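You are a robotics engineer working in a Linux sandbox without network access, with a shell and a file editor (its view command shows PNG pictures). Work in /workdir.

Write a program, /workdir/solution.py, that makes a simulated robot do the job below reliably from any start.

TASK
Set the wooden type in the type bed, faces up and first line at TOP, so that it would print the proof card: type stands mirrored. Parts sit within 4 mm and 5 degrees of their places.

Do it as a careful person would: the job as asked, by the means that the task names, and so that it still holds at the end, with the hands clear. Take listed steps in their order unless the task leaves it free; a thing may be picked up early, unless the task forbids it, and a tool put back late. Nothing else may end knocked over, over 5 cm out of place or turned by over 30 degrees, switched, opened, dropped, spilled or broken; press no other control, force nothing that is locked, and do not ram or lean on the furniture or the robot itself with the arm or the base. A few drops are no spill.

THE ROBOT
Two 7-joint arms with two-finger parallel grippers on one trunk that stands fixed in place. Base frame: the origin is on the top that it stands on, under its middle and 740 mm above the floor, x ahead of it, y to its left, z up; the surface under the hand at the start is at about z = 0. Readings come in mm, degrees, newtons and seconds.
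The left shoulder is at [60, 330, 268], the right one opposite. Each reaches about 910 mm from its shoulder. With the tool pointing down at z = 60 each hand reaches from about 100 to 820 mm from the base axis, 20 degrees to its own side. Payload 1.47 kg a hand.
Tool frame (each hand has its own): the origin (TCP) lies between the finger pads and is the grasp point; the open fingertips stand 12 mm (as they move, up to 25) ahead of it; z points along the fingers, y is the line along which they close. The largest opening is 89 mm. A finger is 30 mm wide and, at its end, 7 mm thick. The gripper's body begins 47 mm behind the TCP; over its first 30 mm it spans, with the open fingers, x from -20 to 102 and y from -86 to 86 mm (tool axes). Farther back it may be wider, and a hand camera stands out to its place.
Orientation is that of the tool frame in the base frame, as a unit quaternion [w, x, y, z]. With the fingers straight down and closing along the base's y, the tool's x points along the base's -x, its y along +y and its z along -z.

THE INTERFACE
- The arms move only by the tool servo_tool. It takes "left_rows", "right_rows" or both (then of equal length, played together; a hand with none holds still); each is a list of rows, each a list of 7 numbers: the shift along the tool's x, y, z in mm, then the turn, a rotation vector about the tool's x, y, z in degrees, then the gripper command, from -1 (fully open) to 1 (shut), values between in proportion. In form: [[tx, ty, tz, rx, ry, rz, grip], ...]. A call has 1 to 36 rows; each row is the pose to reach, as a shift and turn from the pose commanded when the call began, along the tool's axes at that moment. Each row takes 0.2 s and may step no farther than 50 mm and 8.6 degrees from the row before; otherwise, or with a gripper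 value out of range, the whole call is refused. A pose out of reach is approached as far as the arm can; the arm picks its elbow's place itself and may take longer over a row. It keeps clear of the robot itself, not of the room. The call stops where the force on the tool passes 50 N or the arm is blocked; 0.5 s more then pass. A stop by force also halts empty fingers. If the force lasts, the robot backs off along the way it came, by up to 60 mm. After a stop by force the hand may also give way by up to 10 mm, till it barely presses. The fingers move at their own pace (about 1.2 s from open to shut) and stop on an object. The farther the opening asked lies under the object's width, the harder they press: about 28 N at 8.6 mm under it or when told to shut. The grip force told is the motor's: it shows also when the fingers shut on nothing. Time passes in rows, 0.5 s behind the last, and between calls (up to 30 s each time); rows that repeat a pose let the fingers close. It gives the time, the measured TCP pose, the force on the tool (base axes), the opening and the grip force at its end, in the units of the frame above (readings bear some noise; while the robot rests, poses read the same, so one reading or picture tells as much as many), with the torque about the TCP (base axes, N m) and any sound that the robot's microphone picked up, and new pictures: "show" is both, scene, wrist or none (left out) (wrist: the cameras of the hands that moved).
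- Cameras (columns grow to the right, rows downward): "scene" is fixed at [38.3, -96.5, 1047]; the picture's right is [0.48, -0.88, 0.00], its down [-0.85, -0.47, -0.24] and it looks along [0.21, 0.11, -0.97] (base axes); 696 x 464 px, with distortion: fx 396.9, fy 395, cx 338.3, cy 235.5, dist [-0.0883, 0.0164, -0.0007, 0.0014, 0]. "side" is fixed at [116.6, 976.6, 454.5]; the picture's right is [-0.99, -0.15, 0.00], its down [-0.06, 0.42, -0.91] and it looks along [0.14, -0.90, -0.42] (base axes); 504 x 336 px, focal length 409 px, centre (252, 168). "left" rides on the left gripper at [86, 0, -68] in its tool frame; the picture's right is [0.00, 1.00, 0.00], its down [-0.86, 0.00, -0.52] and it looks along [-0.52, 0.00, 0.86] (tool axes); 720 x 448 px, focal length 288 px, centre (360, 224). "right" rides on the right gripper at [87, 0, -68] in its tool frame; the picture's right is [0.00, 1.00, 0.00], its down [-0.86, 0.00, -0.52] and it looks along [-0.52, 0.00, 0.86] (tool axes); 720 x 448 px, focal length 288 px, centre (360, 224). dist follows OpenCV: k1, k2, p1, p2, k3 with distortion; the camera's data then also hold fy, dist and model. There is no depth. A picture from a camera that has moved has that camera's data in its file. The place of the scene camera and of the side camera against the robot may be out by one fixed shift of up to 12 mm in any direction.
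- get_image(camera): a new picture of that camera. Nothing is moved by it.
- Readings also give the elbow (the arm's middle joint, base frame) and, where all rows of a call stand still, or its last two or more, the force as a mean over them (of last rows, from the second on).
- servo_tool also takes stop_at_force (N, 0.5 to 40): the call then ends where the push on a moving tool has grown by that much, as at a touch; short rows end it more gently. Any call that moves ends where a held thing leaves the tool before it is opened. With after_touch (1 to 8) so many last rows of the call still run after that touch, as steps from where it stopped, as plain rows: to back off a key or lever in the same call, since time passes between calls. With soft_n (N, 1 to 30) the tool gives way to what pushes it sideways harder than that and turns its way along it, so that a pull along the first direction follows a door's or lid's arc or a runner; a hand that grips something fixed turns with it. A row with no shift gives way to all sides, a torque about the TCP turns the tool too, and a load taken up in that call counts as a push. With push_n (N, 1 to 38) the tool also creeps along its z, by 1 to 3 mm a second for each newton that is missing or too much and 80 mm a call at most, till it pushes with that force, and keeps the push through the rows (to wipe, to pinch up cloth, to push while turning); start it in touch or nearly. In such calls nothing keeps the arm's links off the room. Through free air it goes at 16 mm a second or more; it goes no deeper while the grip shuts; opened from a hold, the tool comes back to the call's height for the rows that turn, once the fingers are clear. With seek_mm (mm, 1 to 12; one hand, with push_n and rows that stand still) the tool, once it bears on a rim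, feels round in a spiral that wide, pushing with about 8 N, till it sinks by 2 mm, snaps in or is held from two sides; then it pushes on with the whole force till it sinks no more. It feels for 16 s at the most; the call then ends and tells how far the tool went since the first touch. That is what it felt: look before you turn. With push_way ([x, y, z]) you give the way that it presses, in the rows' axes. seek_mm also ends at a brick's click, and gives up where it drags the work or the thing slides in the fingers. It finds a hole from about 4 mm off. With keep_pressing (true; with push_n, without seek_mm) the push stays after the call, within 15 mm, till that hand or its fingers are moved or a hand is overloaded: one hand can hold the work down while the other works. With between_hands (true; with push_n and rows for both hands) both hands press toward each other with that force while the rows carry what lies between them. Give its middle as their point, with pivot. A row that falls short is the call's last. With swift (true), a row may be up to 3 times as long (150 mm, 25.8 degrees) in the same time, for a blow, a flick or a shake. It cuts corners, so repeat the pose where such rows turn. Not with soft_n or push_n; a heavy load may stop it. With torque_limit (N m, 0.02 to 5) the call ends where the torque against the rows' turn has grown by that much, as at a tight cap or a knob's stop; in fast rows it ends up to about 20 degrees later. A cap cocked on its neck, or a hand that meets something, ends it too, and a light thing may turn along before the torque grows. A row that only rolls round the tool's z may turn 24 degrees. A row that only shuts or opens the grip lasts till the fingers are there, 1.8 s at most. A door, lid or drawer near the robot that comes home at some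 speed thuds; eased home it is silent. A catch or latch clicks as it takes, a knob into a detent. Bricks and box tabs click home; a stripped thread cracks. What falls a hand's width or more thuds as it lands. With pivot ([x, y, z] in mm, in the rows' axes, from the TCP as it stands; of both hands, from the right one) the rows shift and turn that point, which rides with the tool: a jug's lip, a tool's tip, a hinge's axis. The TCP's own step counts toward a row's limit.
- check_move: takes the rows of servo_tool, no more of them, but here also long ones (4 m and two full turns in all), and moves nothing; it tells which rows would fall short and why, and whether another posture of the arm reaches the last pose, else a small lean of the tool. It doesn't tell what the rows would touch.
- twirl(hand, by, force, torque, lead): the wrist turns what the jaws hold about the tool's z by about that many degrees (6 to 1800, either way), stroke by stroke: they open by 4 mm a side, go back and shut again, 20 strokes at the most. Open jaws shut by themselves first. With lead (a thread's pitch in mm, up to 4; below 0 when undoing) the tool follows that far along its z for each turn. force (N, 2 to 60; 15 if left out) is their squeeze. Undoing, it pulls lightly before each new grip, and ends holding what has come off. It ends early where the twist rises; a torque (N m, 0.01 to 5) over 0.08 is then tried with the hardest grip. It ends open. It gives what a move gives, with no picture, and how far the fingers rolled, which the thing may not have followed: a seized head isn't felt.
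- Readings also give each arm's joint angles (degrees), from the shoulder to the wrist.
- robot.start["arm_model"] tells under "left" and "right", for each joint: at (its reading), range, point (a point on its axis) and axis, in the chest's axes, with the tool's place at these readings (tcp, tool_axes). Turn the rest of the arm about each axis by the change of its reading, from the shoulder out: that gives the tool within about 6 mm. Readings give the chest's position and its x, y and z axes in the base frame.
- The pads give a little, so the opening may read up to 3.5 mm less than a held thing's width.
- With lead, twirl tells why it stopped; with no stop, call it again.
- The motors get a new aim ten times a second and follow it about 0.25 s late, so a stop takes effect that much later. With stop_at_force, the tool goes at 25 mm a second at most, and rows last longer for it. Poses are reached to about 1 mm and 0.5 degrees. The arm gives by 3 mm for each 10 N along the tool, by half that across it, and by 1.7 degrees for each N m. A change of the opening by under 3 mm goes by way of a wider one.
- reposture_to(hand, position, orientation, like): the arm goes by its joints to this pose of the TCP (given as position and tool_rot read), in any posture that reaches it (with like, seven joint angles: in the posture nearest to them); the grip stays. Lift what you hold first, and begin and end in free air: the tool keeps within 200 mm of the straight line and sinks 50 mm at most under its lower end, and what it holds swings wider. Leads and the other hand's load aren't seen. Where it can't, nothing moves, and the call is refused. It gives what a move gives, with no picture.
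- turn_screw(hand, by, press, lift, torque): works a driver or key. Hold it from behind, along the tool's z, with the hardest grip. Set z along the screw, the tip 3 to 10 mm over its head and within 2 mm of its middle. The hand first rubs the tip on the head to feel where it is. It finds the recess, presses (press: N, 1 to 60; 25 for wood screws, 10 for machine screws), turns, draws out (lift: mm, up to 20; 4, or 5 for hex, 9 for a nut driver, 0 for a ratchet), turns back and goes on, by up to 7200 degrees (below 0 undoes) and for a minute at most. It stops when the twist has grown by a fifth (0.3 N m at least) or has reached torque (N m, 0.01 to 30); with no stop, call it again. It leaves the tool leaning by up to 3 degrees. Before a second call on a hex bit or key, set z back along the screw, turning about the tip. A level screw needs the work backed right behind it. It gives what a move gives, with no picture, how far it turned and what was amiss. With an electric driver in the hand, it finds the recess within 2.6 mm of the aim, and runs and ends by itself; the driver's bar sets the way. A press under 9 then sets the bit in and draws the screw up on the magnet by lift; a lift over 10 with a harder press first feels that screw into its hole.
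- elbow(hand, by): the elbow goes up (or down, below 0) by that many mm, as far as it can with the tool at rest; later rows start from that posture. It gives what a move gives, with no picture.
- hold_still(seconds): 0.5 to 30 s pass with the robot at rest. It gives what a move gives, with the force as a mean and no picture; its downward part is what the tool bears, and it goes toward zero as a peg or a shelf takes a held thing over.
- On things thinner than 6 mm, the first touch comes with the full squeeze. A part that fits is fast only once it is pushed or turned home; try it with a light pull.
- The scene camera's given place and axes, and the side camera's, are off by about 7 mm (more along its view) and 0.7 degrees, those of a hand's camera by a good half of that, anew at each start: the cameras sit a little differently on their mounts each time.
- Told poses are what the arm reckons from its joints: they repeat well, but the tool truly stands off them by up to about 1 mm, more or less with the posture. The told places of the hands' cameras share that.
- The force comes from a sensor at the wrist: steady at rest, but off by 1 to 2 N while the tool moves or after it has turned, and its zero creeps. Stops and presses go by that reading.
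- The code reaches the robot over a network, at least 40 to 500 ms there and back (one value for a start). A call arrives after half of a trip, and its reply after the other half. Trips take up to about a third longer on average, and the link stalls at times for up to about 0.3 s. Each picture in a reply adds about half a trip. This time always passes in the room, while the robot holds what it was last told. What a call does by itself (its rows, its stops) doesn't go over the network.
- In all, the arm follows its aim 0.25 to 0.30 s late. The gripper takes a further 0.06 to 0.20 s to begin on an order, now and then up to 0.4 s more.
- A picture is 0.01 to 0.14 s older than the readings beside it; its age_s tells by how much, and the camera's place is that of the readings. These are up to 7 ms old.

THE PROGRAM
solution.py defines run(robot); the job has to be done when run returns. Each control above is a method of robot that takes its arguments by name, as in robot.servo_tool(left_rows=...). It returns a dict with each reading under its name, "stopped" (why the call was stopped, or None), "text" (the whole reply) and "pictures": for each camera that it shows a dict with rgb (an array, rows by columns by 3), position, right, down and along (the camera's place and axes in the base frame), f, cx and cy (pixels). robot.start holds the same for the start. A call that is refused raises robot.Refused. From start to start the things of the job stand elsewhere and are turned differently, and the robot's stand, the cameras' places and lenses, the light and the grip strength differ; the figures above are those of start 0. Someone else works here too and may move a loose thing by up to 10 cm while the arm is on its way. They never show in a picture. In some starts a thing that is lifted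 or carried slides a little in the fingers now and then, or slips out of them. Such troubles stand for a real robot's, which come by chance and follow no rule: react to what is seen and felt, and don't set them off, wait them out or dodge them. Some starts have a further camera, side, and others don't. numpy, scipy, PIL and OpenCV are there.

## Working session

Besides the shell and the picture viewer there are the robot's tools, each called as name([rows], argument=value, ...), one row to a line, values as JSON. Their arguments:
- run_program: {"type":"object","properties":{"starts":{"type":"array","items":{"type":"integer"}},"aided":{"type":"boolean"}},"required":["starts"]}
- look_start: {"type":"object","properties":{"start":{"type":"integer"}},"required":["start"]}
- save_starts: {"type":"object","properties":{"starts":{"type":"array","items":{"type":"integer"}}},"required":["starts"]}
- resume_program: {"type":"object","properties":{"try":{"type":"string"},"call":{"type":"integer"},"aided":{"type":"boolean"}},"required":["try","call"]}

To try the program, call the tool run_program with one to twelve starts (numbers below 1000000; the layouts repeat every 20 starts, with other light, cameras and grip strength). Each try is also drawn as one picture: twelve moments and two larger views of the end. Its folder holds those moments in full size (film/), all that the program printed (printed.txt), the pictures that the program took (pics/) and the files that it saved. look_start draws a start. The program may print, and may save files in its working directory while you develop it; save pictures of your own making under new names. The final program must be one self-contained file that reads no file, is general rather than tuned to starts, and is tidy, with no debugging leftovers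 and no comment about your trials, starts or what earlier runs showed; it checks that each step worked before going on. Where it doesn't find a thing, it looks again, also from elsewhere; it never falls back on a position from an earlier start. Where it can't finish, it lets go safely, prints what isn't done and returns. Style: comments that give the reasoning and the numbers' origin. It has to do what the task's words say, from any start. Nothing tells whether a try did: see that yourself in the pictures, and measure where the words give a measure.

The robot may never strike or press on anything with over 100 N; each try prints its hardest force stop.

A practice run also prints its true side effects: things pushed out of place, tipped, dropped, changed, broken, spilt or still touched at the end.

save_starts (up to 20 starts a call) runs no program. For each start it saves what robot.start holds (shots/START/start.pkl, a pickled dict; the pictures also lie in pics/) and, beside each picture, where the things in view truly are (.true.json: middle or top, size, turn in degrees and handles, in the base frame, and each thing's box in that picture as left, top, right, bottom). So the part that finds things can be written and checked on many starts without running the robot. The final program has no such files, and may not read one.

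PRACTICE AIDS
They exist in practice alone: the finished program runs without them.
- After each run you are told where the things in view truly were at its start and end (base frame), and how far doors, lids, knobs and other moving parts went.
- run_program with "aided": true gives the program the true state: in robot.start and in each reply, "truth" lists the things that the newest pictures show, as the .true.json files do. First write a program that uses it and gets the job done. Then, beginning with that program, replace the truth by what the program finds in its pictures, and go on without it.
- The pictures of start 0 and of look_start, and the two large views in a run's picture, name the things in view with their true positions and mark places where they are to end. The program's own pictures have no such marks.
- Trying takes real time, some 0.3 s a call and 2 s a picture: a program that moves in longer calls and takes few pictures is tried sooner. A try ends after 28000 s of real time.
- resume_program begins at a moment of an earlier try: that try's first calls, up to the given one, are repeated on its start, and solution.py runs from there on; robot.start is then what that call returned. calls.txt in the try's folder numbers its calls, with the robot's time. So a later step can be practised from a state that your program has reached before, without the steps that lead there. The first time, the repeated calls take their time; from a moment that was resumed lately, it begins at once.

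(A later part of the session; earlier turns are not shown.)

```bash
cd /workdir; wc -l src/*; cat src/1_things.py src/2_vision.py
```

```text
  213 src/1_things.py
  559 src/2_vision.py
  265 src/3_arm.py
  402 src/4_job.py
  445 src/5_job.py
   88 src/debug.py
 1972 total
"""Set wooden type in the type bed so that it would print the proof card.

The card is read, the bed and the loose blocks are found, and every line is
filled in mirrored order from its two ends inward.  A block is gripped across
its body, so that the fingers stand over the bars between the lines.  A slot is
under 1 mm wider than a block, about as much as the arm's joints stick, so the
block goes in as a person would put it in: tilted, one edge against a wall,
then upright.  Blocks that can't be gripped that way where they lie (beside
the robot or the card, or fallen over) are first moved to open table.

Lengths are in mm and angles in degrees, in the base frame unless said otherwise.
"""
from functools import cache, cached_property
from itertools import product

import cv2
import numpy as np
from scipy.spatial.transform import Rotation

# ---------------------------------------------------------------- the things
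# Sizes are measured on the things themselves: outlines in close pictures,
# heights by touch, a block's depth by the opening of the fingers.

# A block's frame: origin in the middle of its wooden body, z out of the face,
# y toward the head of the letter, x along the line.
WIDTH = {'A': 35, 'C': 33, 'E': 26, 'F': 25, 'H': 32, 'I': 14, 'R': 31, 'T': 29, 'W': 47, '*': 39}
DEPTH, BODY, RELIEF = 37.0, 21.3, 2.0
# Outlines of the raised faces, mirrored as they stand on the blocks ('*' is the
# heart).  Rings run anticlockwise round the ink; '|' begins a counter.
FACES = {
    'A': '-4.5,16 -15.5,-16 -8.1,-16 -6.2,-10.4 6.2,-10.4 8.1,-16 15.5,-16 4.5,16 | 0,7 3.8,-4.2 -3.8,-4.2',
    'C': '-1.5,16 -5.9,15.2 -9.5,13.2 -12.9,9.5 -14.4,5.1 -7.1,5.1 -4.4,7.9 -1.3,9 3.1,8.1 5.2,6.3 6.7,3 7,-1.1 '
         '5.8,-5.2 3.2,-7.9 0.6,-8.8 -3.2,-8.4 -7.3,-5 -14.4,-5 -12.9,-9.4 -9.2,-13.3 -5,-15.4 0.1,-16 4.7,-15.1 '
         '8,-13.3 10.5,-11.1 13.2,-6.7 14.4,0.1 13.3,6.4 10.6,11 8,13.3 2.6,15.7',
    'E': '-11,16 -11,9.8 2.5,9.8 2.5,3.1 -9.6,3.1 -9.6,-2.8 2.5,-2.8 2.5,-9.8 -11,-9.8 -11,-16 11,-16 11,16',
    'F': '-10.5,16 -10.5,9.8 2.7,9.8 2.7,3 -7.2,3 -7.2,-3 2.7,-3 2.7,-16 10.5,-16 10.5,16',
    'H': '-14,16 -14,-16 -6.2,-16 -6.2,-3 6.2,-3 6.2,-16 14,-16 14,16 6.2,16 6.2,3.4 -6.2,3.4 -6.2,16',
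    'I': '-5,16 -5,-16 5,-16 5,16',
    'R': '-10.4,13 -13,8.9 -13.3,3.5 -11.7,0.2 -9.6,-1.7 -6,-3.5 -13.5,-16 -4.5,-16 2.6,-4 5,-4 5,-16 13.4,-16 '
         '13.4,16 -2.2,16 -7.3,14.9 | -4.4,7.8 -1.8,9.5 5,9.5 5,1.6 -2.8,1.9 -4.9,4.6',
    'T': '-12.5,16 -12.5,9.8 -4,9.8 -4,-16 4,-16 4,9.8 12.5,9.8 12.5,16',
    'W': '-21.5,16 -13.8,-16 -4.8,-16 0,3.5 4.8,-16 13.8,-16 21.5,16 13.7,16 9.3,-6 4.1,16 -4.1,16 -9.4,-6 -13.8,16',
    '*': '11.7,14.9 8.4,15.3 5.9,14.9 2.7,13.1 0,10 -2.7,13.1 -5.9,14.9 -8.4,15.3 -11.7,14.9 -14.6,13 -17,9.9 '
         '-17.5,6.2 -16.7,3.1 -14.7,0 -4.5,-9.9 0,-15.6 4.5,-9.9 14.7,0 16.7,3.1 17.5,6.2 17,9.9 14.6,13',
}

# The bed's frame: origin on the table under the middle line, y toward TOP,
# x to the right as TOP is read.
BED_HALF_WIDTH, BED_FOOT, BED_HEAD = 102.0, -100.0, 110.0
FLOOR_Z, RIM_Z = 6.0, 14.0
LINE_Y = (60.0, 0.0, -60.0)
SLOT_WIDTH = 37.8
SLOT_SPARE = 2.4            # a slot is this much longer than its line of type

# The card's frame: origin in the middle of its lower edge, x as it is read,
# y level and to its back.  It shows the lines enlarged.
CARD_HALF_WIDTH, CARD_DEPTH, CARD_HEIGHT, CARD_SLOPE = 150.0, 163.0, 213.0, 62.0
PROOF_SCALE = 1.27
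PROOF_LINES = (192.0, 115.5, 38.5)      # middles of the lines, up the slope

X, Y, Z = np.eye(3)


def turn(axis, degrees):
    """Rotation matrices about the x, y or z axis (0, 1, 2), one for each angle."""
    a = np.radians(degrees)
    i, j = (axis + 1) % 3, (axis + 2) % 3
    m = np.zeros(np.shape(a) + (3, 3))
    m[..., axis, axis] = 1
    m[..., i, i] = m[..., j, j] = np.cos(a)
    m[..., j, i] = np.sin(a)
    m[..., i, j] = -np.sin(a)
    return m


def from_rotvec(degrees):
    return Rotation.from_rotvec(degrees, degrees=True).as_matrix()


def to_rotvec(matrix):
    return Rotation.from_matrix(matrix).as_rotvec(degrees=True)


def wrap(degrees):
    return (degrees + 180) % 360 - 180


def heading(v):
    return np.degrees(np.arctan2(v[1], v[0]))


def norm(v):
    return np.linalg.norm(v, axis=-1)


def unit(v):
    return v / np.maximum(norm(v), 1e-9)[..., None]


def turn_onto(a, b):
    """The rotation vector that takes one unit vector to another."""
    return unit(np.cross(a, b)) * np.degrees(np.arccos(np.clip(a @ b, -1, 1)))


class Pose:
    """A rigid frame: its axes are the columns of R, its origin is p."""

    def __init__(self, R=np.eye(3), p=(0, 0, 0)):
        self.R, self.p = np.array(R, float), np.array(p, float)

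    @classmethod
    def flat(cls, x, y, z=0.0, yaw=0.0):
        return cls(turn(2, yaw), (x, y, z))

    @classmethod
    def step(cls, six):
        """From a shift and a rotation vector."""
        return cls(from_rotvec(six[3:6]), six[:3])

    def __matmul__(self, other):
        return Pose(self.R @ other.R, self.R @ other.p + self.p)

    def __call__(self, points):
        return np.asarray(points) @ self.R.T + self.p

    def shifted(self, by):
        return Pose(self.R, self.p + by)

    def gap(self, other):
        """Distance and angle to another pose."""
        return norm(self.p - other.p), norm(to_rotvec(self.R.T @ other.R))

    @property
    def inv(self):
        return Pose(self.R.T, -self.R.T @ self.p)

    @property
    def yaw(self):
        return heading(self.R[:, 0])


def box_distance(pose, half, points):
    """Signed distance of points from a box."""
    d = abs(pose.inv(points)) - half
    return norm(np.maximum(d, 0)) + np.minimum(d.max(-1), 0)


def box_hides(pose, half, eye, points):
    """Whether a box stands between the eye and each point."""
    start = pose.inv(eye)
    way = pose.inv(points) - start + 1e-9
    a, b = (-half - start) / way, (half - start) / way
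    enter, leave = np.minimum(a, b).max(-1), np.maximum(a, b).min(-1)
    return (enter < leave) & (enter < 1) & (leave > 0)


def half_size(sort):
    return np.array([WIDTH[sort], DEPTH, BODY]) / 2


@cache
def rings(sort):
    return [np.array([pair.split(',') for pair in ring.split()], float) for ring in FACES[sort].split('|')]


def slot_length(line):
    return sum(WIDTH[sort] for sort in line) + SLOT_SPARE


class Block:
    """One piece of type as last seen; grain is the size of a pixel on it."""

    def __init__(self, sort, pose, grain=0.0, score=1.0):
        self.sort, self.pose, self.grain, self.score = sort, pose, grain, score

    @property
    def half(self):
        return half_size(self.sort)

    @property
    def box(self):
        """Pose and half size of the box round body and raised face."""
        return self.pose @ Pose(p=Z * RELIEF / 2), self.half + Z * RELIEF / 2

    @property
    def face_up(self):
        return self.pose.R[2, 2] > 0.999

    def overlaps(self, other):
        """Whether two sightings are of one place; a coarse one is out by up to four pixels."""
        return norm((self.pose.p - other.pose.p) * (1, 1, 0.7)) < 9 + 5 * max(self.grain, other.grain)

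    def supersedes(self, old):
        """A fair sighting replaces an older one of that place; to overrule its sort, it has to be a better one."""
        if self.sort != old.sort and self.grain > 0.8 * old.grain and self.score < old.score:
            return False
        return self.grain < max(1.3 * old.grain, 1.0)

    def settled(self, ground=None):
        """The block laid flat, if it is so within 6 degrees or is known to lie on a ground of this height."""
        middle, half = self.box
        axis = abs(middle.R[2]).argmax()
        upright = turn_onto(middle.R[:, axis] * np.sign(middle.R[2, axis]), Z)
        if ground is None and norm(upright) > 6:
            return self
        if ground is None:
            foot = middle.p[2] - half[axis]
            ground = next((z for z in (0, FLOOR_Z, RIM_Z) if foot < z + 3), foot)
        middle = Pose(from_rotvec(upright) @ middle.R, (*middle.p[:2], ground + half[axis]))
        return Block(self.sort, middle @ Pose(p=-Z * RELIEF / 2), self.grain, self.score)



# ------------------------------------------------------------------- seeing

# Mixes of red, green and blue that are zero on anything grey.  INK is also
# about zero on wood, and PINE on ink.  BROWN falls from the bed's frame to its
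# steel floor, whether that shines or lies in shadow.
INK, PINE, WARM, BROWN, LIGHT = (1, -2, 1), (0, 1, -1), (1, 0, -1), (0.6, 0, -1), (1, 1, 1)


def sample(image, uv, outside=0.0):
    """Values of an image at fractional pixel places."""
    flat = np.nan_to_num(uv, nan=-9).clip(-9, 9999).astype(np.float32).reshape(-1, uv.shape[-2], 2)
    return cv2.remap(image, flat, None, cv2.INTER_LINEAR, borderValue=outside).reshape(uv.shape[:-1])


def grid(half_x, half_y, cell):
    """Points of a frame's plane z = 0 laid out as a picture, x right and y up."""
    nx, ny = round(half_x / cell), round(half_y / cell)
    x, y = np.meshgrid(np.arange(-nx, nx + 1.0), np.arange(ny, -ny - 1.0, -1))
    return np.stack([x, y, 0 * x], -1) * cell


def ring_round(mask, inner, outer):
    """The pixels that lie between these distances from a patch."""
    near, far = (cv2.dilate(mask.astype(np.uint8), np.ones((2 * r + 1, 2 * r + 1))) for r in (inner, outer))
    return far > near


class View:
    """A picture with its camera.  mount is a correction in the camera's axes; fingers are boxes before it."""

    def __init__(self, picture, mount=Pose(), fingers=()):
        self.fingers = list(fingers)
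        axes = np.array([picture['right'], picture['down'], picture['along']], float).T
        self.told = Pose(Rotation.from_matrix(axes).as_matrix(), picture['position'])
        self.pose = self.told @ mount
        self.focal = np.array([picture['f'], picture.get('fy', picture['f'])])
        self.centre = np.array([picture['cx'], picture['cy']]) - 0.5
        self.dist = np.array(picture.get('dist', np.zeros(5)), float)
        self.raw = np.asarray(picture['rgb'])
        self.size = np.array(self.raw.shape[1::-1])
        self._mixes = {}

    @cached_property
    def rgb(self):
        """The picture without its colour cast: table, steel and robot are grey."""
        rgb = self.raw.astype(np.float32)
        few = cv2.blur(rgb, (5, 5))[::4, ::4].reshape(-1, 3)
        few = few[(few.min(1) > 40) & (few.max(1) < 245)]
        gain = np.ones(3, np.float32)
        for spread in (1.3, 1.12):
            grey = few[(few * gain).max(1) < spread * (few * gain).min(1)]
            if len(grey) > 100:
                gain = np.median(grey.mean(1, keepdims=True) / grey, axis=0)
        return cv2.GaussianBlur(rgb * gain, (0, 0), 0.7)

    def mix(self, weights):
        if weights not in self._mixes:
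            self._mixes[weights] = self.rgb @ np.float32(weights)
        return self._mixes[weights]

    def share(self, weights):
        """A mix relative to the brightness, damped where it is nearly black."""
        return self.mix(weights) / (self.mix(LIGHT) + 30)

    @cached_property
    def stuff(self):
        """How much each pixel looks like the blocks' pale wood, and like ink, in any light.

        The hue is about -0.2 on pale wood, 0.2 on the bed and 0.85 on ink; grey has no warmth.
        """
        hue = self.mix(INK) / (self.mix(WARM).clip(0) + 15)
        warmth = ((self.share(WARM) - 0.035) / 0.04).clip(0, 1)
        return warmth * ((0.09 - hue) / 0.1).clip(0, 1), warmth * ((hue - 0.25) / 0.3).clip(0, 1)

    def pixels(self, local):
        """Where points given in the camera's axes show."""
        xy = local[..., :2] / np.maximum(local[..., 2:], 1e-3)
        if self.dist.any():
            k1, k2, p1, p2, k3 = self.dist
            x, y = xy[..., 0], xy[..., 1]
            r2 = np.minimum(x * x + y * y, 4)
            k = 1 + r2 * (k1 + r2 * (k2 + r2 * k3))
            xy = np.stack([x * k + 2 * p1 * x * y + p2 * (r2 + 2 * x * x),
                           y * k + 2 * p2 * x * y + p1 * (r2 + 2 * y * y)], -1)
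        return xy * self.focal + self.centre

    def project(self, points):
        return self.pixels(self.pose.inv(points))

    def inside(self, uv, margin=3):
        return ((uv >= margin) & (uv <= self.size - 1 - margin)).all(-1)

    def rays(self, uv):
        xy = (np.asarray(uv, float).reshape(-1, 1, 2) - self.centre) / self.focal
        xy = cv2.undistortPoints(xy, np.eye(3), self.dist)[:, 0]
        return np.c_[xy, np.ones(len(xy))] @ self.pose.R.T

    def on_level(self, uv, z):
        """The points at height z that these pixels show."""
        rays = self.rays(uv)
        return self.pose.p + rays * ((z - self.pose.p[2]) / np.minimum(rays[:, 2:], -1e-3))

    def grain(self, point):
        """The longer side of a pixel on a level face at this point."""
        way = point - self.pose.p
        return (way @ self.pose.R[:, 2]) / self.focal[0] * norm(way) / max(-way[2], 1)

    @cached_property
    def ink_spots(self):
        """Pixels of each red patch.  Ink has a share of 0.2 to 0.5, the bed's wood under 0.05.

        Glare lowers the share but leaves the hue.
        """
        share = self.share(INK)
        red = (share > 0.13) | ((share > 0.05) & (self.mix(INK) > np.maximum(0.6 * self.mix(WARM), 20)))
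        count, labels, stats, _ = cv2.connectedComponentsWithStats(red.astype(np.uint8))
        spots = []
        for k in range(1, count):
            left, top, width, height, area = stats[k]
            if 12 < area < 15000:
                rows, columns = np.nonzero(labels[top:top + height, left:left + width] == k)
                spots.append(np.c_[columns + left, rows + top])
        return spots


# Faces are compared on a patch that holds the widest one in any turn.
PATCH_HALF, PATCH_CELL, PATCH_TURNS = 30.0, 1.25, np.arange(0, 360, 5)
PATCH = grid(PATCH_HALF, PATCH_HALF, PATCH_CELL)


def draw(polygons, shape, fine=4):
    """How much of each pixel the polygons cover; a polygon inside another is a hole."""
    canvas = np.zeros((shape[0] * fine, shape[1] * fine), np.uint8)
    cv2.fillPoly(canvas, [np.round(((p + 0.5) * fine - 0.5) * 16).astype(np.int32) for p in polygons], 255, shift=4)
    return cv2.resize(canvas, shape[::-1], interpolation=cv2.INTER_AREA).astype(np.float32) / 255


def draw_face(sort, pose):
    cells = [(pose(np.c_[r, 0 * r[:, 0]])[:, :2] * (1, -1) + PATCH_HALF) / PATCH_CELL for r in rings(sort)]
    return draw(cells, PATCH.shape[:2])


@cache
def ink_middle(sort):
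    cover = draw_face(sort, Pose())
    return (PATCH * cover[..., None]).sum((0, 1)) / cover.sum()


@cache
def face_patterns(blur):
    """Every face in every turn about the middle of its ink, ready to be correlated."""
    patterns = []
    for sort, yaw in product(WIDTH, PATCH_TURNS):
        cover = draw_face(sort, Pose.flat(0, 0, yaw=yaw) @ Pose(p=-ink_middle(sort)))
< truncated lines 376-477 >
..., across[good]


def fit_edges(parts, poses, spread, reaches):
    """Fit numbers x, expected at 0 within spread, so that outlines meet edges.

    parts lists (view, shape, boxes that hide it) and poses(x) gives each shape's
    pose in its camera's axes.  Bright things bloom by up to a pixel, which would
    make them seem nearer, so each part's bloom is fitted as well.
    """
    count = len(spread)
    spread = np.r_[spread, np.full(len(parts), 0.7)]
    x = np.zeros(len(spread))

    def misses(x, found):
        return np.concatenate([((part[0].pixels(pose(points)) - uv) * across).sum(1) + bloom
                               for part, pose, (points, uv, across), bloom in zip(parts, poses(x), found, x[count:])])

    for reach in reaches:
        found = [find_edges(view, shape, pose, hidden, reach) for (view, shape, hidden), pose in zip(parts, poses(x))]
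        miss = misses(x, found)
        slope = np.array([(misses(x + d, found) - miss) / 0.01 for d in 0.01 * np.eye(len(x))]).T
        step = 0 * x
        for scale in (reach, reach / 2, reach / 4, reach / 4):      # Cauchy weights shed false edges
            weighted = slope.T / (1 + ((miss + slope @ step) / scale) ** 2)
            step = -np.linalg.solve(weighted @ slope + np.diag(spread ** -2), weighted @ miss + x / spread ** 2)
        x += step
    return x[:count]


def face_score(view, sort, pose):
    """Correlation of the picture's ink with this face at this pose, over the block's top."""
    top = BODY / 2 + RELIEF / 2
    w, d, _ = half_size(sort)
    corners = view.project(pose(np.c_[rectangle(-w, w, -d, d), np.full(4, top)]))
    if not view.inside(corners, 0).all():
        return 0.0
    low, high = np.floor(corners.min(0)).astype(int), np.ceil(corners.max(0)).astype(int) + 1
    seen = view.stuff[1][low[1]:high[1], low[0]:high[0]]
    covers = [draw([view.project(pose(np.c_[r, np.full(len(r), top + h)])) - low for r in rings(sort)], seen.shape)
              for h in (-RELIEF / 2, RELIEF / 2)]
    cover = cv2.GaussianBlur(np.maximum(*covers), (0, 0), 0.8)
    area = draw([corners - low], seen.shape) > 0.5
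    if area.sum() < 20:
        return 0.0
    return float(unit(seen[area] - seen[area].mean()) @ unit(cover[area] - cover[area].mean()))


def fit_block(view, sort, pose, spread=(4, 4, 1e-3, 1e-3, 1e-3, 8), reaches=(3, 2, 1.5), hidden=()):
    """Refine a block's pose; spread says how free it is along and about its own axes."""
    local = view.pose.inv @ pose
    parts = [(view, face_relief(sort), ()), (view, Body(sort), hidden)]
    x = fit_edges(parts, lambda x: [local @ Pose.step(x)] * 2, spread, reaches)
    pose = pose @ Pose.step(x)
    return Block(sort, pose, view.grain(pose.p), face_score(view, sort, pose))


def find_blocks(view, card, bed):
    """The blocks that stand face up in a picture, on the table or in a slot."""
    blocks = []
    for spot in view.ink_spots:
        if not view.inside(spot, 2).all():
            continue
        ground = FLOOR_Z if over_bed(bed, view.on_level(spot.mean(0), FLOOR_Z + BODY)[0]) else 0.0
        points = view.on_level(spot, ground + BODY + RELIEF * 0.75)
        place = Pose(p=points.mean(0))
        grain = view.grain(place.p)
        if not 12 < norm(points - place.p).max() < 34 or grain > 4 or norm(place.p - bed.p) > 600:
            continue
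        if card_distance(card, np.linspace(view.pose.p, place.p, 200)).min() < 0:
            continue
        scores, middle = match_spot(view, spot, place, int(np.clip(round(1.1 * grain), 1, 3)))
        tried = []
        while len(tried) < 3 and scores.max() > max([0.75] + [t[0] - 0.04 for t in tried]):
            i, j = np.unravel_index(scores.argmax(), scores.shape)
            sort, yaw = list(WIDTH)[i], PATCH_TURNS[j]
            pose = Pose.flat(*(place.p + middle)[:2], ground + BODY / 2, yaw) @ Pose(p=-ink_middle(sort))
            # Edges are only worth fitting where a stroke (8 mm) is several pixels wide.
            block = fit_block(view, sort, pose) if grain < 1.8 else Block(sort, pose, grain, scores[i, j])
            tried.append((scores[i, j], block))
            scores[i, abs(wrap(PATCH_TURNS - yaw)) < 40] = 0
        best = max((block for _, block in tried), key=lambda b: b.score, default=None)
        # A half-hidden face can pass for another where it is only a dozen pixels high.
        if best and best.score > (0.88 if grain < 1.8 else 0.965):
            # The stem of a half-hidden H or T would pass for an I, so no less than their width has to show.
            face = best.pose((grid(0.6, 0.6, 0.6) + Z) * np.maximum(best.half, (20, 0, 0)))
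            if not any(box_hides(*box, view.pose.p, face).any() for box in view.fingers):
                blocks.append(best)
    return blocks


@cache
def inked(sort):
    return draw_face(sort, Pose()) > 0.5


def cast(sort, R, p, eye, rays):
    """For a stack of poses of a block: how far each ray goes to it (or inf), and whether it meets ink."""
    half = (half_size(sort) + Z * RELIEF / 4).astype(np.float32)[:, None]
    start = (np.einsum('nij,ni->nj', R, eye - p) - Z * RELIEF / 4).astype(np.float32)[..., None]
    way = np.swapaxes(R, 1, 2).astype(np.float32) @ rays.T.astype(np.float32) + np.float32(1e-7)
    middle, spread = -start / way, half / abs(way)
    enter = (middle - spread).max(1)
    hit = enter < (middle + spread).min(1)
    x, y, z = np.moveaxis(start + way * np.where(hit, enter, 0)[:, None], 1, 0)
    row, column = (((PATCH_HALF + v.clip(-PATCH_HALF, PATCH_HALF)) / PATCH_CELL + 0.5).astype(int) for v in (-y, x))
    # From behind, the face still shows its red walls.
    ink = np.where(start[:, 2] > half[2], (z > half[2] - 0.01) & inked(sort)[row, column], z > half[2] - RELIEF / 2)
    return np.where(hit, enter, np.inf), hit & ink


class Evidence:
    """What a picture shows round a point that the table, the bed and the known blocks don't account for."""

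    def __init__(self, view, point, radius, bed, lines, blocks):
        self.eye = view.pose.p
        way = point - self.eye
        side = unit(np.cross(view.pose.R[:, 1], way))
        fan = way + grid(radius, radius, radius / 24) @ np.array([side, np.cross(side, unit(way)), way])
        self.rays = unit(fan.reshape(-1, 3))
        uv = view.project(self.eye + self.rays)
        seen = np.array([sample(stuff, uv) for stuff in view.stuff])
        fall = np.maximum(-self.rays[:, 2], 1e-3)
        at_rim = bed.inv(self.eye + self.rays * ((self.eye[2] - RIM_Z) / fall)[:, None])
        self.depth = (self.eye[2] - bed_height(lines, at_rim)) / fall
        known = 0 * seen
        for block in blocks:
            (depth,), (ink,) = cast(block.sort, block.pose.R[None], block.pose.p[None], self.eye, self.rays)
            known = np.where(depth < self.depth, [~ink, ink], known)
            self.depth = np.minimum(depth, self.depth)
        clear = view.inside(uv)
        for box in view.fingers:
            clear &= ~box_hides(*box, self.eye, self.eye + self.rays * norm(way))
        # By how much wood, or ink, would match the pixel better than what is known.
        self.gain = np.array([((seen - known) ** 2 - (seen - stuff[:, None]) ** 2).sum(0) for stuff in np.eye(2)]) * clear

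    def weigh(self, sort, R, p):
        """For a stack of poses of a block: the gain over the rays that it takes up, and their number."""
        depth, ink = cast(sort, R, p, self.eye, self.rays)
        shown = depth < self.depth + 1
        return np.array([(np.where(ink, self.gain[1], self.gain[0]) * shown).sum(1), shown.sum(1)])


def fit_fallen(evidence, sort, point, spread):
    """The gain from a block that lies any way up near a point, and that block, scored by its gain per ray.

    Random poses are tried and the best ones refined by ever smaller random steps.
    """
    random = np.random.default_rng(0)
    quarter_turns = Rotation.create_group('O').as_matrix()

    def rate(R, p):
        return np.concatenate([sum(e.weigh(sort, R[k:k + 50], p[k:k + 50])[0] for e in evidence)
                               for k in range(0, len(R), 50)])

    def refine(R, p, count, sizes):
        scores = rate(R, p)
        best = scores.argsort()[::-1][:count]
        R, p, scores = R[best], p[best], scores[best]
        for size in sizes:
            R2, p2 = from_rotvec(random.normal(0, 2.5 * size, p.shape)) @ R, p + random.normal(0, size, p.shape)
            scores2 = rate(R2, p2)
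            better = scores2 > scores
            R[better], p[better], scores[better] = R2[better], p2[better], scores2[better]
        best = scores.argsort()[::-1]
        return R[best], p[best]

    R, p = Rotation.random(1000, random).as_matrix(), random.normal(point, spread, (1000, 3))
    R, p = refine(R, p, 50, np.geomspace(5, 1, 80))
    # A box looks much the same after quarter turns, so those are tried as well.
    R, p = refine((R[:3, None] @ quarter_turns).reshape(-1, 3, 3), p[:3].repeat(24, 0), 24, np.geomspace(2, 0.7, 40))
    R, p = refine(R, p, 5, np.geomspace(1, 0.2, 80))
    gain, rays = sum(e.weigh(sort, R[:1], p[:1])[:, 0] for e in evidence)
    return gain, Block(sort, Pose(R[0], p[0]), 0.7, gain / max(rays, 300))


def bed_height(lines, points):
    """The height of the bed, or of the table, under points given in the bed's frame."""
    x, y = abs(points[..., 0]), points[..., 1]
    height = RIM_Z * ((x < BED_HALF_WIDTH) & (y > BED_FOOT) & (y < BED_HEAD))
    for line, middle in zip(lines, LINE_Y):
        height[(x < slot_length(line) / 2) & (abs(y - middle) < SLOT_WIDTH / 2)] = FLOOR_Z
    return height


def bed_box(bed):
    return (bed @ Pose(p=(0, (BED_HEAD + BED_FOOT) / 2, 0)),
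            np.array([BED_HALF_WIDTH, (BED_HEAD - BED_FOOT) / 2, RIM_Z]))


def over_bed(bed, point, margin=0.0):
    return box_distance(*bed_box(bed), point * (1, 1, 0)) < margin


def find_bed(view, lines, around, reach, turns):
    """The bed's pose within reach of a guess, to about 2 mm, or None.

    It is the brown frame with three grey slots; the white word marks its TOP.
    """
    cell, half = 2.5, 160.0
    uv = view.project(around(grid(reach + half, reach + half, cell) + Z * RIM_Z))
    brown = sample(view.share(WARM).clip(0, 0.12), uv, 0.04)
    outline = [rectangle(-BED_HALF_WIDTH, BED_HALF_WIDTH, BED_FOOT, BED_HEAD)] + slot_rings(lines)
    side = 2 * round(half / cell) + 1
    found = []
    for yaw in turns:
        pattern = draw([(r @ turn(2, yaw)[:2, :2].T * (1, -1) + half) / cell for r in outline], (side, side))
        _, score, _, (column, row) = cv2.minMaxLoc(cv2.matchTemplate(brown, pattern, cv2.TM_CCOEFF_NORMED))
        pose = around @ Pose.flat(column * cell - reach, reach - row * cell, yaw=yaw)
        head, foot = (sample(view.rgb[..., 2], view.project(pose(grid(24, 5, 2) + (0, y, RIM_Z)))).mean()
                      for y in (BED_HEAD - 15, BED_FOOT + 11))
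        if head > 1.15 * foot:
            found.append((score, pose))
    score, pose = max(found, key=lambda f: f[0], default=(0, None))
    return pose if score > 0.55 else None


def bed_relief(lines):
    return Relief(slot_rings(lines), FLOOR_Z, RIM_Z, 4.0, 7.0, BROWN)


class BedOutline(Relief):
    """The outer edges of the bed's top, where its walls and the plate under them are out of sight."""

    def __init__(self):
        super().__init__([rectangle(-BED_HALF_WIDTH, BED_HALF_WIDTH, BED_FOOT, BED_HEAD)], RIM_Z, RIM_Z, 4, 5, BROWN)

    def edges(self, eye):
        away = ((eye - self.points) * self.outward).sum(1) < -10
        return self.points[away], self.tangents[away], self.outward[away]


def card_distance(card, points):
    """Distance from the wedge that the card and its stand fill (too small beside its corners)."""
    x, y, z = np.moveaxis(card.inv(points), -1, 0)
    slope = np.radians(CARD_SLOPE)
    profile = np.maximum.reduce([z * np.cos(slope) - y * np.sin(slope), y - CARD_DEPTH, z - CARD_HEIGHT, -y])
    side = abs(x) - CARD_HALF_WIDTH
    return np.hypot(profile.clip(0), side.clip(0)) + np.minimum(np.maximum(profile, side), 0)


def card_face(card):
    return card @ Pose(turn(0, CARD_SLOPE))


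def on_plane(plane, eye, rays):
    """Where rays meet a frame's plane z = 0, in that frame."""
    eye, rays = plane.inv(eye), rays @ plane.R
    return eye - rays * (eye[2] / np.minimum(rays[:, 2:], -1e-3))


def printed_spots(view):
    """Red patches on pale paper, as against those on wood."""
    warm, light = view.share(WARM), view.mix(LIGHT)
    spots = []
    for spot in view.ink_spots:
        mask = np.zeros(light.shape, np.uint8)
        mask[spot[:, 1], spot[:, 0]] = 1
        ring = ring_round(mask, 1, 3)
        if np.median(warm[ring]) < 0.1 and np.median(light[ring]) > 1.5 * np.median(light[mask > 0]):
            spots.append(spot)
    return spots


def read_card(view):
    """The card's pose and its three lines, or None unless all of them can be read."""
    spots = printed_spots(view)
    if len(spots) < 3:
        return None
    pixels = np.vstack(spots)
    rays = view.rays(pixels[::len(pixels) // 700 + 1])

    def on_lines(yaw, distance):
        """How well the ink keeps to the three lines if the card stands so."""
        card = Pose.flat(0, 0, yaw=yaw) @ Pose(p=Y * distance)
        up = on_plane(card_face(card), view.pose.p, rays)[:, 1:2]
        return np.clip((16 * PROOF_SCALE + 2 - abs(up - PROOF_LINES).min(1)) / 5, -1, 1).sum(), yaw, distance, card

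    # The card faces the robot from somewhere within its reach.
    _, yaw, distance, _ = max(on_lines(a, d) for a, d in product(range(-150, -29, 4), range(200, 800, 6)))
    *_, card = max(on_lines(yaw + a, distance + d) for a, d in product(np.arange(-4, 4.1, 0.5), range(-20, 21)))
    face = card_face(card)
    letters = [[], [], []]
    for spot in view.ink_spots:
        points = on_plane(face, view.pose.p, view.rays(spot))
        middle = (points.min(0) + points.max(0)) / 2
        line = abs(middle[1] - PROOF_LINES).argmin()
        if abs(middle[1] - PROOF_LINES[line]) < 10 and 30 < np.ptp(points[:, 1]) < 50:
            # Print is the mirror image of type, so the patch is taken from right to left.
            scores, _ = match_spot(view, spot, lambda p: face(middle + p * (-PROOF_SCALE, PROOF_SCALE, 0)), 1)
            if scores[:, 0].max() > 0.8:
                letters[line].append((middle[0], list(WIDTH)[scores[:, 0].argmax()]))
    # The lines are centred and closely set, so every letter implies the same
    # middle of the card, unless one is hidden or misread.
    middles = []
    for line in letters:
        line.sort()
        widths = np.array([WIDTH[sort] for _, sort in line]) * PROOF_SCALE
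        middles += list([x for x, _ in line] - (widths.cumsum() - widths / 2 - widths.sum() / 2))
    if not all(letters) or np.ptp(middles) > 9:
        return None
    return card @ Pose(p=X * np.mean(middles)), tuple(''.join(sort for _, sort in line) for line in letters)
```

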